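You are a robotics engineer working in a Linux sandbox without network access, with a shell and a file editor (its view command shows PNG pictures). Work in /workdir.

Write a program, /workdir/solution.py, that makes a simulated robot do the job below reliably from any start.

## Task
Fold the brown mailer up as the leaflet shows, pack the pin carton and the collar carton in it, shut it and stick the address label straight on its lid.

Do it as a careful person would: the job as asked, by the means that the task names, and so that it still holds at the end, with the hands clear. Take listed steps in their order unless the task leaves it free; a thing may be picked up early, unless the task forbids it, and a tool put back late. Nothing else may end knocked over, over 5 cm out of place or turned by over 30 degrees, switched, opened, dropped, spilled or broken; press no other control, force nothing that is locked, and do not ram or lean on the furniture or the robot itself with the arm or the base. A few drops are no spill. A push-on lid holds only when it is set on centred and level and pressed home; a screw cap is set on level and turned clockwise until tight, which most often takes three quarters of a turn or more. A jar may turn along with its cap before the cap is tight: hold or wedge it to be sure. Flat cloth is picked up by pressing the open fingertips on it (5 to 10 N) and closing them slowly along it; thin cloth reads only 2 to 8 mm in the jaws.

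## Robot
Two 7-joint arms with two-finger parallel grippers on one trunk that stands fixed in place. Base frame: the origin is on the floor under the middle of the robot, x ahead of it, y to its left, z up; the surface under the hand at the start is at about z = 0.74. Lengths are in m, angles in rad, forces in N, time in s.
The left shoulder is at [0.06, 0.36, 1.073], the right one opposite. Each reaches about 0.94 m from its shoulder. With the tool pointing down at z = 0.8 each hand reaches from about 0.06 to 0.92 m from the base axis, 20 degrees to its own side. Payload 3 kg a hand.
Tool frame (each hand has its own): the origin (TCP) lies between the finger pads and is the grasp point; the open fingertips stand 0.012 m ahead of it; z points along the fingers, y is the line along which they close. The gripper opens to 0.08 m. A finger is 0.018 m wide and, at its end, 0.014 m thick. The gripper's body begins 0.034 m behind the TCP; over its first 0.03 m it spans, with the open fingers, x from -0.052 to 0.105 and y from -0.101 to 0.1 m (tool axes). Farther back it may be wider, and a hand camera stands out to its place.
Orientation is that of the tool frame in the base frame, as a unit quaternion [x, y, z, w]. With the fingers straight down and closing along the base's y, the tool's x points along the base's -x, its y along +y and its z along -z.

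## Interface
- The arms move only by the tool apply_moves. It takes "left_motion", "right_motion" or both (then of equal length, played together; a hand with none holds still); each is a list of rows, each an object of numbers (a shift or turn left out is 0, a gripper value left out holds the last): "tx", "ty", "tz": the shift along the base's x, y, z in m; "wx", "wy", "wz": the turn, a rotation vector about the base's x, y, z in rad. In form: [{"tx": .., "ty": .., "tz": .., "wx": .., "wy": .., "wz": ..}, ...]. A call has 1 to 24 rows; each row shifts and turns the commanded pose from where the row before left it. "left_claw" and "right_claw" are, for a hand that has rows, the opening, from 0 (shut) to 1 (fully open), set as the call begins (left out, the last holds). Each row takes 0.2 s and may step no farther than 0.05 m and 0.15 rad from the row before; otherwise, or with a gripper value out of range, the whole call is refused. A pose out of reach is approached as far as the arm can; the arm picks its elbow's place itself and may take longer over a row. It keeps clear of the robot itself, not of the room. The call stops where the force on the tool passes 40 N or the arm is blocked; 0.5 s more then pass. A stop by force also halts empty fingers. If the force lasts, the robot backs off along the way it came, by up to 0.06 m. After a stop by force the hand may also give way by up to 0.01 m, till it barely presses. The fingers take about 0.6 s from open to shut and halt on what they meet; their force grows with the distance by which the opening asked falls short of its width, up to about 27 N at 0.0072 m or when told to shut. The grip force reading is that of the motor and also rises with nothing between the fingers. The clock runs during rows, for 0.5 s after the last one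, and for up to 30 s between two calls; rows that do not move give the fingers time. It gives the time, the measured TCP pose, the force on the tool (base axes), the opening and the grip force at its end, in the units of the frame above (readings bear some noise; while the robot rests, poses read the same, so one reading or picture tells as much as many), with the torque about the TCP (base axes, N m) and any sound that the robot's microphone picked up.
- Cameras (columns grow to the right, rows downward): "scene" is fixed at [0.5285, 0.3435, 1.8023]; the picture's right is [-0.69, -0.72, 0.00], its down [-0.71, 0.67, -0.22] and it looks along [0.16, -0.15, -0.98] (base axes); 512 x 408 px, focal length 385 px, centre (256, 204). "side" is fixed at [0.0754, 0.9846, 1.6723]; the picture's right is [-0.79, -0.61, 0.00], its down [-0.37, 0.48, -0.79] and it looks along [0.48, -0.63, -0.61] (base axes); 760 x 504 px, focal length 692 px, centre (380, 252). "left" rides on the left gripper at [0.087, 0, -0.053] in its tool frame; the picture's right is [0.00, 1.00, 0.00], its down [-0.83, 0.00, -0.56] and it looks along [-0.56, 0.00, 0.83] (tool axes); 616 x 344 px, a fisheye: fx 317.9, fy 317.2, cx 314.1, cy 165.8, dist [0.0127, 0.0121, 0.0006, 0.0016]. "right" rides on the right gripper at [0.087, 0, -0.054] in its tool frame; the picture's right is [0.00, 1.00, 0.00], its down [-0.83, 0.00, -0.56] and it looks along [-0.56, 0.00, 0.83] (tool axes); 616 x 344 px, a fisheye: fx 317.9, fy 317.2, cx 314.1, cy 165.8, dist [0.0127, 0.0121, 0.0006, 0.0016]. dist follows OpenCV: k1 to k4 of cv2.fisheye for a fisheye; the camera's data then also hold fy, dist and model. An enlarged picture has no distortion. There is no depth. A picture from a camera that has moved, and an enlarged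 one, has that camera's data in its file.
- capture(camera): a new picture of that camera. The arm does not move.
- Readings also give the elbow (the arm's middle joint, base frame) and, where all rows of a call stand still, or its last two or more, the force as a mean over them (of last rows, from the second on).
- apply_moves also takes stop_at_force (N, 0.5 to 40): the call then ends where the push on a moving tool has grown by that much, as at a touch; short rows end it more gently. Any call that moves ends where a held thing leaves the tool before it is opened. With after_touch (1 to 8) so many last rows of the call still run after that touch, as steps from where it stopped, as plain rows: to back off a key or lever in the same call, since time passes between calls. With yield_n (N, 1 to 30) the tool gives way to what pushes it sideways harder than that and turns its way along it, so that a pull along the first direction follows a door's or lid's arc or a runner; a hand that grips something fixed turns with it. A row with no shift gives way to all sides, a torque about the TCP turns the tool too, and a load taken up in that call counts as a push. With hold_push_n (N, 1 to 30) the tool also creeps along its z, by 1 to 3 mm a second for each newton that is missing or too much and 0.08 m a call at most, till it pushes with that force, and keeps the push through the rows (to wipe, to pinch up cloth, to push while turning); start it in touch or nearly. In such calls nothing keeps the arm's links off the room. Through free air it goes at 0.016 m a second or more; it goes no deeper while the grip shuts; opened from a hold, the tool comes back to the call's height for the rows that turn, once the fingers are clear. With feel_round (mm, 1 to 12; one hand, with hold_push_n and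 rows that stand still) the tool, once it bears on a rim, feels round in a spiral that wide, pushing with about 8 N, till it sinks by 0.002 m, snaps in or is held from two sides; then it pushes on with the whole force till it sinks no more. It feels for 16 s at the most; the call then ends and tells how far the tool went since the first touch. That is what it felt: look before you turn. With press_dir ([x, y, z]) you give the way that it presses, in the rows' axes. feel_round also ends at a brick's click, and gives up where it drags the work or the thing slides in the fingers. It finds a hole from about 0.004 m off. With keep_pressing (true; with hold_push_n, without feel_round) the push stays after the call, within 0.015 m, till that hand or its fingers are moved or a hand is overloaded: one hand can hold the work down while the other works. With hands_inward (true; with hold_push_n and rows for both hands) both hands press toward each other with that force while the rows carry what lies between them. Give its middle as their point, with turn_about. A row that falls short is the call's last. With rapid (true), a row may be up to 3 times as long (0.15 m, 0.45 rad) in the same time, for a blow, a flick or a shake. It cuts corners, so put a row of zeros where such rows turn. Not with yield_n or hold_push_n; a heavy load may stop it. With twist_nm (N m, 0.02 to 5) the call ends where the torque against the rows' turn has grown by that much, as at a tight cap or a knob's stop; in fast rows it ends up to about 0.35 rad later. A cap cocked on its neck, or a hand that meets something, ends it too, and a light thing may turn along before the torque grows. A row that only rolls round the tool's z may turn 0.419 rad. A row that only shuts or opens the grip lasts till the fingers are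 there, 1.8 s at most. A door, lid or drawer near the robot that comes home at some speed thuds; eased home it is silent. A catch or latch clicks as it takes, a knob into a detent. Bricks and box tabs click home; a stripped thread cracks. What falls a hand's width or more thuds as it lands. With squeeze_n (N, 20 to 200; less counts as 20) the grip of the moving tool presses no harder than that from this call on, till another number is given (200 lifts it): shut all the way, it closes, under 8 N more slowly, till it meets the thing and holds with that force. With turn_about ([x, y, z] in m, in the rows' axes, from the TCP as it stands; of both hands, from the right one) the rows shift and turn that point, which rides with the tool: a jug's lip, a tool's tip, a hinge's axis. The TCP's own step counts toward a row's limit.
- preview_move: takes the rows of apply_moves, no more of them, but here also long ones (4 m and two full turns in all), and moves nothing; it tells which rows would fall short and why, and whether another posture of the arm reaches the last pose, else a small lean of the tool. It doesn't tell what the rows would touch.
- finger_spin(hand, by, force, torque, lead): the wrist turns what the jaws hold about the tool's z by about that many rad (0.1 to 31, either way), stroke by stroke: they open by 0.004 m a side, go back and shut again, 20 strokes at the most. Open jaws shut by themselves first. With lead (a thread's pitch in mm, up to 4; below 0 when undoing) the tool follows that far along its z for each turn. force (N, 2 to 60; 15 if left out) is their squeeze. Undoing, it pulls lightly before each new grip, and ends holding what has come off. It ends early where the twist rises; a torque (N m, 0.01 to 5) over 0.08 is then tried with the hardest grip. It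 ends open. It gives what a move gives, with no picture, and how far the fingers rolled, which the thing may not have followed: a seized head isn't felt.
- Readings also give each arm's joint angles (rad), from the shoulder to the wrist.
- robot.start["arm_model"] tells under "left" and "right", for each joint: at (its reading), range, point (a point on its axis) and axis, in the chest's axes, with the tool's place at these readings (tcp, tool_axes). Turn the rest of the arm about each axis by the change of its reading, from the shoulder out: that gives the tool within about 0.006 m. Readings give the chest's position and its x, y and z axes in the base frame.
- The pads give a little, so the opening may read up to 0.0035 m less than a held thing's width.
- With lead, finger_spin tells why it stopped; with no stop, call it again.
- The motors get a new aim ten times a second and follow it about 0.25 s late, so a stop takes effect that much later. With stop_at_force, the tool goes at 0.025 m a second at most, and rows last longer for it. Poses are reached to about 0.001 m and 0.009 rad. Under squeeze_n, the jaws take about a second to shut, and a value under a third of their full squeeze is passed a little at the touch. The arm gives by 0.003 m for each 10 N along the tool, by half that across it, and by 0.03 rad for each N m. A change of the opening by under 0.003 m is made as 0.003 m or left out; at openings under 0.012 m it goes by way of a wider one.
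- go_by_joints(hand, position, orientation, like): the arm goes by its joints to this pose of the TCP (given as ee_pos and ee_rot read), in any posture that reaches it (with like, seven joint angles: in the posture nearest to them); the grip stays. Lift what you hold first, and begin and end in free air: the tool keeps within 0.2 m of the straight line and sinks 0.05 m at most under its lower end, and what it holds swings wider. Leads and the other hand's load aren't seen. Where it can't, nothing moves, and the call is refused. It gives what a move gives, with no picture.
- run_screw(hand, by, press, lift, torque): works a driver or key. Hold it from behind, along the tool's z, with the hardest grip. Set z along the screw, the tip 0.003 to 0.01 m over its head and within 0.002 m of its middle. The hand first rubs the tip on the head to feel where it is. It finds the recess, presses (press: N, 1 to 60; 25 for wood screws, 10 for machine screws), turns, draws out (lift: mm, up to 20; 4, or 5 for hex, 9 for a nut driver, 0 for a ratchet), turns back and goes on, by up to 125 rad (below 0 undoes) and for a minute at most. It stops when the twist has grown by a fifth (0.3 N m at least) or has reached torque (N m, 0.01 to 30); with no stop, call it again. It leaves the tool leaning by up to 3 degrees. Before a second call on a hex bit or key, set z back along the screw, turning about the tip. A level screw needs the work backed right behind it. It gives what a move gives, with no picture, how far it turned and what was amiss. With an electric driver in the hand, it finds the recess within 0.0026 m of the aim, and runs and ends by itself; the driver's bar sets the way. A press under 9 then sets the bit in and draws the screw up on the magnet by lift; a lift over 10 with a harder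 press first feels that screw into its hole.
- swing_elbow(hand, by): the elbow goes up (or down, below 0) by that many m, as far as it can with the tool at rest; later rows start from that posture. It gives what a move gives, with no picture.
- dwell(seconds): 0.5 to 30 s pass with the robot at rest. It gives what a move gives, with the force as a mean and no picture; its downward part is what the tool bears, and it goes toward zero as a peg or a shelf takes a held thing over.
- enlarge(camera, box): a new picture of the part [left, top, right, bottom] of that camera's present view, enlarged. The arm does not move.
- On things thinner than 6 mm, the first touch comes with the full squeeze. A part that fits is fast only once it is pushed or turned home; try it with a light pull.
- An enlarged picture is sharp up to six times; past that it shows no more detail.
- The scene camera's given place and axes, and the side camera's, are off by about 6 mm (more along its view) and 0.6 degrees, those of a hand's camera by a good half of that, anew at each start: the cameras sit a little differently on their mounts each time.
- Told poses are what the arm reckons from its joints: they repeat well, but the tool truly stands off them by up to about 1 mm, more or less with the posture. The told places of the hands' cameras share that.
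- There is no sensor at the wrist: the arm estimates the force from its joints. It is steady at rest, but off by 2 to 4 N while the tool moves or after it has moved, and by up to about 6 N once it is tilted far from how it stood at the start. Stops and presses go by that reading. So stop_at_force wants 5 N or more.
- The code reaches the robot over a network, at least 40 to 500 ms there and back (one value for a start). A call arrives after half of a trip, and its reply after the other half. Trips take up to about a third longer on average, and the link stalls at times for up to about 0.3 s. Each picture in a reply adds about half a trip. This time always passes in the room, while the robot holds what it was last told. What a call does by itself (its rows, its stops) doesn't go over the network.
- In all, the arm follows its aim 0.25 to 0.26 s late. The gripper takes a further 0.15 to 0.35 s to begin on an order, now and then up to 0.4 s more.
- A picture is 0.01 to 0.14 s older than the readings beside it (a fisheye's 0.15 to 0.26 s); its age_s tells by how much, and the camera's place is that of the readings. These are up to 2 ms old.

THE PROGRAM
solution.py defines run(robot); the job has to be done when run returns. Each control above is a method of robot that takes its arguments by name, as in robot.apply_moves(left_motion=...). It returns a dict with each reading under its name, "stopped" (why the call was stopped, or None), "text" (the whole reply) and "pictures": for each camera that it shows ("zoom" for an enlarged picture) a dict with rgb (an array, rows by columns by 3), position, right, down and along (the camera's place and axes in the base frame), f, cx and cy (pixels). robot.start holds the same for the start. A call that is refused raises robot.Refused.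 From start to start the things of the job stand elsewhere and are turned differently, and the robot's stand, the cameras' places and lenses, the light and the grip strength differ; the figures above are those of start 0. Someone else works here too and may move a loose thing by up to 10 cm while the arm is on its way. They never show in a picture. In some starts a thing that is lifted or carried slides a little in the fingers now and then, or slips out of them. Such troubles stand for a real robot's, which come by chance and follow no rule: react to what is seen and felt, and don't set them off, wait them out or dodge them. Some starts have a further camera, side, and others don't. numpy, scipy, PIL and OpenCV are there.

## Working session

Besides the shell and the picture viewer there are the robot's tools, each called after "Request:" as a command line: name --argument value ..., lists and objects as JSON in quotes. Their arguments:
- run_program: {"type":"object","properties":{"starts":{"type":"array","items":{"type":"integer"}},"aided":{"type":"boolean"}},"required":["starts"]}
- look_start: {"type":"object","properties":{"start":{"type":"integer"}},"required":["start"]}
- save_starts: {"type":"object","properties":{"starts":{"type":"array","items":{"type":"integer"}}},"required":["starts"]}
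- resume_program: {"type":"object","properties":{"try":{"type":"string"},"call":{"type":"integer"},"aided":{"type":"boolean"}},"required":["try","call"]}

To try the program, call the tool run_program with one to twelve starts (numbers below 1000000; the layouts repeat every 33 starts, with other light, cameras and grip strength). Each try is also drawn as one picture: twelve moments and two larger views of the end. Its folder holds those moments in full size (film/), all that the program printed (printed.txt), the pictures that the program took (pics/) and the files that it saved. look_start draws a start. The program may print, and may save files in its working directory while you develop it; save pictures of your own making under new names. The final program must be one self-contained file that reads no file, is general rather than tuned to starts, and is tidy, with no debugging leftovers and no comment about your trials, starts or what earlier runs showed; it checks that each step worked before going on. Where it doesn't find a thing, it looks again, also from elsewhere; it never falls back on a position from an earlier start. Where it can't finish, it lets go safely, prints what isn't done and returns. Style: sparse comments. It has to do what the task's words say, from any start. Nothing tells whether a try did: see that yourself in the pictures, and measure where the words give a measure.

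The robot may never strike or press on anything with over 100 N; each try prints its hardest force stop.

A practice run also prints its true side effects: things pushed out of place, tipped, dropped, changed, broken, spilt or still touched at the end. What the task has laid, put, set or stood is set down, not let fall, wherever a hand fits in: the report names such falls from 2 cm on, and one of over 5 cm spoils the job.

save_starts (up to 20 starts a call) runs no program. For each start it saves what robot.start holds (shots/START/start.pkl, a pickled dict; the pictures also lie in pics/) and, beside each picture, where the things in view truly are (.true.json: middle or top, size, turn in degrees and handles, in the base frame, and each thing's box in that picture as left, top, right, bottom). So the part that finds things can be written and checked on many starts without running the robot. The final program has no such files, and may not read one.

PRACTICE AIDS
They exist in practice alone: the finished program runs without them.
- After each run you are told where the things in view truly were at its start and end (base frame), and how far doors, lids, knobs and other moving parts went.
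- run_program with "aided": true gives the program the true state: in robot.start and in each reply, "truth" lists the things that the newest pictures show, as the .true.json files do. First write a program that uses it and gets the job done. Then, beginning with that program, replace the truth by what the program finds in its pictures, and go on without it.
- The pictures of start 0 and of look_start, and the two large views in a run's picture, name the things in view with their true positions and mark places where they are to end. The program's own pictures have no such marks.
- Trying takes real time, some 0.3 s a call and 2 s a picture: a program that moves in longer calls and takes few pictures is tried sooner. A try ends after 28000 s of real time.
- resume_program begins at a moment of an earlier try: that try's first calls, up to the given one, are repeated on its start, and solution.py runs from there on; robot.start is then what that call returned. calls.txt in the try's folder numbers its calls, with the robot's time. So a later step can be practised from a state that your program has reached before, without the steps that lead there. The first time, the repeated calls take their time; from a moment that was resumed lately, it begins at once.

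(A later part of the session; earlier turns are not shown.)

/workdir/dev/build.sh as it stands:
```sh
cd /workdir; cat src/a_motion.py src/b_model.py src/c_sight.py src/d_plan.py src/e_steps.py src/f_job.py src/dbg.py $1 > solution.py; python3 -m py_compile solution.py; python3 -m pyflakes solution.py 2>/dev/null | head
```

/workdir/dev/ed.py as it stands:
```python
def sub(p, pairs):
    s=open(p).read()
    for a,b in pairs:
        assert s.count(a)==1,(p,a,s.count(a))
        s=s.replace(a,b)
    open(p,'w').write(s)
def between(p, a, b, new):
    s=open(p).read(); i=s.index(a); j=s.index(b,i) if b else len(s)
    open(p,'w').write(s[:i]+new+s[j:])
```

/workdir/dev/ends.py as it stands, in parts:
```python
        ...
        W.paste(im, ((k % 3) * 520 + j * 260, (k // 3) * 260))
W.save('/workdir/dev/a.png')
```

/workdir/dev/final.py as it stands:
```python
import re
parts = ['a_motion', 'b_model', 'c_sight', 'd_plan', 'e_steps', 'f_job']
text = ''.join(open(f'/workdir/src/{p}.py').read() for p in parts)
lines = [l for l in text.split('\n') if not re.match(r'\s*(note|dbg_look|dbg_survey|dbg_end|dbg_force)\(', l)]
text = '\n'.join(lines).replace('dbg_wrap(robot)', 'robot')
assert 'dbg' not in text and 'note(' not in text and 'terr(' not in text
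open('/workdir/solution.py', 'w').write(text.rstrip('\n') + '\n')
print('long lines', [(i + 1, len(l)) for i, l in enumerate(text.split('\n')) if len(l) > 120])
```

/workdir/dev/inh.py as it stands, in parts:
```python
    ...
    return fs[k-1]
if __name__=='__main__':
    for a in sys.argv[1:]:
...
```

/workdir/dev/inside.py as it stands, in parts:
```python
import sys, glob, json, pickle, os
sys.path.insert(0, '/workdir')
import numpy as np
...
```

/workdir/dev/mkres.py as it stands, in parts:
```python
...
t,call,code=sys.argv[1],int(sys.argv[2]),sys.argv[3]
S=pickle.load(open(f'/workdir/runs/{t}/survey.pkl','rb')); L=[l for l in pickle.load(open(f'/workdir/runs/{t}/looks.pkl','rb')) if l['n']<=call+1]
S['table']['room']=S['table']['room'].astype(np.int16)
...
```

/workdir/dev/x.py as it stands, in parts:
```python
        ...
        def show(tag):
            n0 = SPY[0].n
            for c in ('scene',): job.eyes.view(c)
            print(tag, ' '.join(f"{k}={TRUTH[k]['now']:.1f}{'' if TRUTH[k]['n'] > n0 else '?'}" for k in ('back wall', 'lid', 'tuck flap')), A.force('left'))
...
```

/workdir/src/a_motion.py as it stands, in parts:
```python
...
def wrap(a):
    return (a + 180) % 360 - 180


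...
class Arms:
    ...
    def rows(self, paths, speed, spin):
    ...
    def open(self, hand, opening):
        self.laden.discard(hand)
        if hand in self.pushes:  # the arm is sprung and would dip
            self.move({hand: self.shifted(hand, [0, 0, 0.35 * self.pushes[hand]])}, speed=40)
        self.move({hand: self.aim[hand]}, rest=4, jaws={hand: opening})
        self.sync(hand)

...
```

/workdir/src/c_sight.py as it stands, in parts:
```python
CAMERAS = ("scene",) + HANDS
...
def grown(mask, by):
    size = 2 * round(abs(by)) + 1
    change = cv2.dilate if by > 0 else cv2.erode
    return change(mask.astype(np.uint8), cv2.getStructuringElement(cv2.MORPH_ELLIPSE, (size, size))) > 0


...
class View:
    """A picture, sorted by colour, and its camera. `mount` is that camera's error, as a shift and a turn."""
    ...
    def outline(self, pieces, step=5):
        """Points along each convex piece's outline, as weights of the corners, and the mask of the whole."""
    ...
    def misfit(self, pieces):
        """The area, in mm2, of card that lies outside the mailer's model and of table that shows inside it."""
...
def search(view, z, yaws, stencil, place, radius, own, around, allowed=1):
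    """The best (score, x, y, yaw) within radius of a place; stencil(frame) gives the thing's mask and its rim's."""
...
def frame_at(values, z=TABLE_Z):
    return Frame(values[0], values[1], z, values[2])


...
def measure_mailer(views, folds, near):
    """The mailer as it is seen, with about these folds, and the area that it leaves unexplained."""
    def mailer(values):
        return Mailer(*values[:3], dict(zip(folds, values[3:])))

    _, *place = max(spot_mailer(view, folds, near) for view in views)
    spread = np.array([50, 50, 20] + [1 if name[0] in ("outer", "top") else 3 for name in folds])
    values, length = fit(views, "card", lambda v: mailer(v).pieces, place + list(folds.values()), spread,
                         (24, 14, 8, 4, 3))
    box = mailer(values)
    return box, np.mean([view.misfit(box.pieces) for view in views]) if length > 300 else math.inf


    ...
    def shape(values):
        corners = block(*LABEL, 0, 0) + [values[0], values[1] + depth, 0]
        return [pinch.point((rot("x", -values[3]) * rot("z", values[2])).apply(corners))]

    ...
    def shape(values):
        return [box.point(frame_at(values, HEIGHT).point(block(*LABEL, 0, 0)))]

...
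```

```bash
cd /workdir && cat > dev/mis.py <<'E'
import sys,pickle,numpy as np,cv2
sys.path.insert(0,'/workdir')
import importlib.util
src=''.join(open(f'/workdir/src/{p}.py').read() for p in ['a_motion','b_model','c_sight','d_plan'])
note=lambda *a: None
exec(src)
def load(t): return pickle.load(open(f'/workdir/runs/{t}/looks.pkl','rb'))
def views(l): return [View(p,l['mounts'][CAMERAS.index(c)]) for _,c,p in l['pics']]
def draw(l,k=0):
    V=views(l); box,m=measure_mailer(V,l['states'][k],frame_at(l['near'])); out=[]
    print({str(n):round(float(a)) for n,a in box.folds.items()},[round(v.misfit(box.pieces)) for v in V])
    for v,(_,c,p) in zip(V,l['pics']):
        im=p['rgb'][...,::-1].copy(); mask=v.outline(box.pieces)[1]
        scale=np.linalg.norm(box.pieces[0].mean(0)-v.position)/v.focal[0]
        parts=cv2.connectedComponents(v.brown.astype(np.uint8))[1]; card=np.isin(parts,parts[mask&v.brown])
        wrong=(card&~grown(mask,1+4/scale))|(v.green&grown(mask,-1-4/scale))
        im[wrong]=(0,0,255); im[mask&~grown(mask,-1)]=(255,255,0)
        ys,xs=np.where(mask); im=im[max(ys.min()-25,0):ys.max()+25,max(xs.min()-25,0):xs.max()+25]
        s=min(500/im.shape[1],380/im.shape[0]); im=cv2.resize(im,None,fx=s,fy=s); o=np.zeros((380,500,3),np.uint8); o[:im.shape[0],:im.shape[1]]=im; out.append(o)
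    return np.hstack(out)
if __name__=='__main__':
    L=load(sys.argv[1]); rows=[]
    for a in sys.argv[2:]:
        n,k=map(int,a.split(':')); rows.append(draw(next(l for l in L if l['n']==n),k))
    cv2.imwrite('/workdir/dev/a.png',np.vstack(rows))
E
python3 dev/mis.py 079_start18 285:0 325:0
```

```text
{'front': 94, "('front ear', 1)": 88, "('front ear', -1)": -18, 'back': 76, 'tuck': 23, "('back ear', 1)": 87, "('back ear', -1)": -9} [0, 49, 354]
{'front': 98, "('front ear', 1)": 88, "('front ear', -1)": -8, 'back': 74, 'tuck': 22, "('back ear', 1)": 92, "('back ear', -1)": -9} [0, 1606, 1142]
```

View /workdir/dev/a.png

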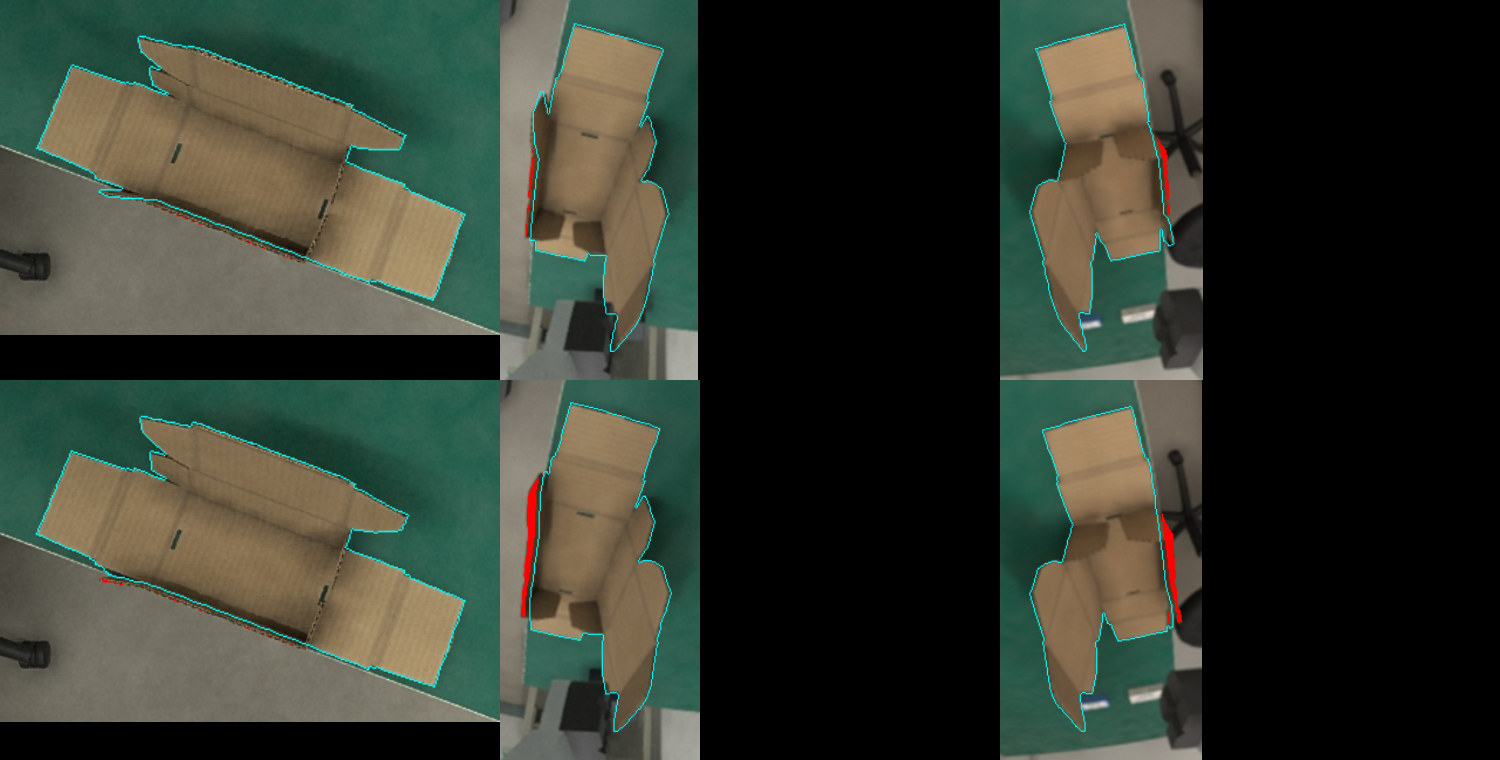

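```bash
cd /workdir && nproc && python3 - <<'E'
import glob,re
rows=[]
for f in sorted(glob.glob('runs/0[5-9]*/printed.txt')):
    if int(f[5:8])<59: continue
    last=''
    for l in open(f):
        m=re.match(r'\[\d+\] ((raise|turn|roll|fold|shut)[a-z ]*)$',l)
        if m: last=m.group(1)
        m=re.search(r'look t=.*misfit (\[[0-9, ]*\]) (.*)',l)
        if m:
            v=eval(m.group(1))
            if len(v)>1 and v[0]>30 and v[0]-min(v[1:])>-60: rows.append((f[5:-12],last[:20],v,re.findall(r'(?:fw|[lr]fe|[lr]be|lid|[lr]ow)=-?\d+',m.group(2))))
for r in rows:
    if r[2][0]<1200 and r[0]!='079_start18': print(r[0],r[1],r[2],' '.join(r[3]))
E
```

```text
2
060_start1 turn the ears in [546, 1424, 176, 1086] fw=87 lbe=77 lfe=-19 rbe=86 rfe=88
060_start18 turn the ears in [146, 616, 38, 533] fw=86 lbe=-10 lfe=-12 rbe=86 rfe=87
060_start18 turn the ears in [74, 632, 26, 26] fw=86 lbe=-10 lfe=-12 rbe=80 rfe=89
060_start18 turn the ears in [1134, 1549, 938, 938] fw=85 lbe=72 lfe=-12 rbe=80 rfe=89
063_start21 turn the ears in [320, 784, 0, 665] fw=87 lbe=78 lfe=-16 rbe=87 rfe=87
063_start21 turn the ears in [321, 815, 0, 0] fw=87 lbe=80 lfe=-16 rbe=87 rfe=87
065_start29 fold a wing in [1032, 0] fw=90 lbe=89 lfe=89 low=90 lid=7 rbe=89 rfe=89 row=90
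065_start29 fold a wing in [1059, 0] fw=90 lbe=89 lfe=89 low=90 lid=7 rbe=89 rfe=89 row=90
065_start29 fold a wing in [1033, 0] fw=90 lbe=89 lfe=89 low=90 lid=8 rbe=89 rfe=89 row=90
065_start29 fold a wing in [1037, 0] fw=90 lbe=89 lfe=89 low=90 lid=8 rbe=89 rfe=89 row=90
075_start3 turn the ears in [108, 556, 108, 556] fw=87 lbe=85 lfe=87 lid=4 rbe=85 rfe=88
```

```bash
cd /workdir && python3 - <<'E'
import sys; sys.path.insert(0,'dev')
from ed import sub
sub('src/c_sight.py',[('''    spread = np.array([50, 50, 20] + [1 if name[0] in ("outer", "top") else 3 for name in folds])
''','''    # An upright front wall may stand against the floor, where its edge doesn't show.
    firm = [name[0] in ("outer", "top") or name == "front" and angle > 80 for name, angle in folds.items()]
    spread = np.r_[50, 50, 20, np.where(firm, 1, 3)]
''')])
E
cat > dev/reeval.py <<'E'
import sys,glob,time
from multiprocessing import Pool
sys.path.insert(0,'/workdir/dev')
from mis import *
cv2.setNumThreads(1)
NAMES={'front':'front wall','back':'back wall','lid':'lid','tuck':'tuck flap','front ear':'front ear','back ear':'back ear','outer':'outer wall','top':'wall top','inner':'inner wall','wing':'lid wing'}
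def tn(k): return NAMES[k] if isinstance(k,str) else ('right ' if k[1]>0 else 'left ')+NAMES[k[0]]
def one(t):
    out=[]
    for l in load(t):
        if len(l['states'])<2 or 'brown mailer' not in l['truth']: continue
        if MODE=='ears' and not (l['states'][0].get(('front ear',1))==88 and ('outer',1) not in l['states'][0] or 'back' not in l['states'][0]): continue
        T=l['truth']; V=views(l); R=[measure_mailer(V,s,frame_at(l['near'])) for s in l['states']]
        d=[sum(abs(T.get(tn(k),{}).get('now',0)-s.get(k,0)) for k in l['states'][0]) for s in l['states']]
        m=[round(min(r[1],99999)) for r in R]; pick=int(np.argmin([x+60*(l['states'][i]!=l['states'][0]) for i,x in enumerate(m)])); true=int(np.argmin(d))
        b=R[pick][0]; c=np.array(T['brown mailer']['centre'])*1000
        err=np.r_[b.origin[:2]-c[:2],wrap(b.yaw-T['brown mailer']['yaw'])]
        out.append((t,l['n'],m,pick,true,err.round(1).tolist(),round(float(b.folds.get('front',0)))))
    return out
MODE=sys.argv[1]
if __name__=='__main__':
    ts=[f.split('/')[-2] for p in sys.argv[2:] for f in sorted(glob.glob(f'/workdir/runs/{p}/looks.pkl'))]
    with Pool(2) as P: res=sum(P.map(one,ts,1),[])
    pickle.dump(res,open('/tmp/reeval.pkl','wb'))
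    for t,n,m,pick,true,err,fr in res:
        others=[x for i,x in enumerate(m) if i!=true]
        if pick!=true or m[true]>60 or (true and m[0]-m[true]<200): print(t,n,m,pick,true,err,fr)
    E=np.array([r[5] for r in res]); print(len(res),'err rms',np.sqrt((E**2).mean(0)),'max',abs(E).max(0))
E
time python3 dev/reeval.py ears '060_start18' '060_start1' '063_start21' '063_start18' '079_*' '075_start3' '075_start17' '075_start113'
```

```text
060_start1 258 [546, 1419, 176, 1079] 2 2 [0.9, 0.0, -0.2] 87
063_start18 195 [9406, 11, 2436, 6301, 9254, 41] 1 5 [0.4, -1.7, 0.2] 8
075_start3 288 [117, 564, 117, 564] 0 0 [1.0, 0.5, 0.5] 88
63 err rms [0.71436507 0.97533063 0.3509624 ] max [1.3 2.4 0.8]
real	5m31.866s
user	10m19.365s
sys	0m5.326s
```

```bash
cd /workdir && python3 dev/final.py && python3 dev/lint.py | head -20; python3 -m py_compile solution.py && wc -l solution.py && grep -n "#" solution.py | cut -c1-150; grep -n "print(" solution.py; cp solution.py dev/final_v2.py
```

```text
long lines []
unused local rest in move
unused local i in move
unused local outline in slab
unused local z in cast
unused local step in outline
unused local unit in outline
unused local kind in fit
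unused local corners in errors
unused local yaw in work_place
unused local line in route
unused local turn in route
unused local arms in best_cage
unused local bite in lift_edge
unused local behind in overfold
unused local box in leave_wall
unused local lean in carry_path
unused local frame in label_path
unused local q in label_path
unused local name in both
unused local angle in both
1775 solution.py
19:# Points of the hand in the tool frame (mm).
21:TIP_AHEAD = (-9, 0, 12)  # fingertip edge on the side away from the camera
309:        if hand in self.pushes:  # the arm is sprung and would dip
329:            if "limit" in (self.last["stopped"] or "") and OTHER[hand] in self.pushes:  # a jolt ends the other's push
354:# The mailer's frame: x along the front wall, y towards the lid, the origin under the middle of the base.
507:        # For each kind of thing: a value that rises across its edge, its own pixels and those around it.
641:    # An upright front wall may stand against the floor, where its edge doesn't show.
780:# What the mailer and the hands take up while the long walls are raised, and after that.
839:EDGE_PUSH, EDGE_STIFFNESS = 14.5, 2.4  # N, N/mm
841:# Inner corners of the blank: x, y and the way out of them. Two opposite ones hold it on all sides.
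874:            if lean:  # only over the card, which would else ride up the fingers
1117:    if box.folds.get(("outer", s), 90) < 8:  # the wall fell back: an ear that stands out blocks it
1270:    # Each stage: the lid's angle at its end, the opening and the way.
1505:        print(f"While trying to {what}: {mishap}.")
1774:        print(f"Stopped: {trouble}. Not done: {', '.join(name for name, _ in stages)}.")
```

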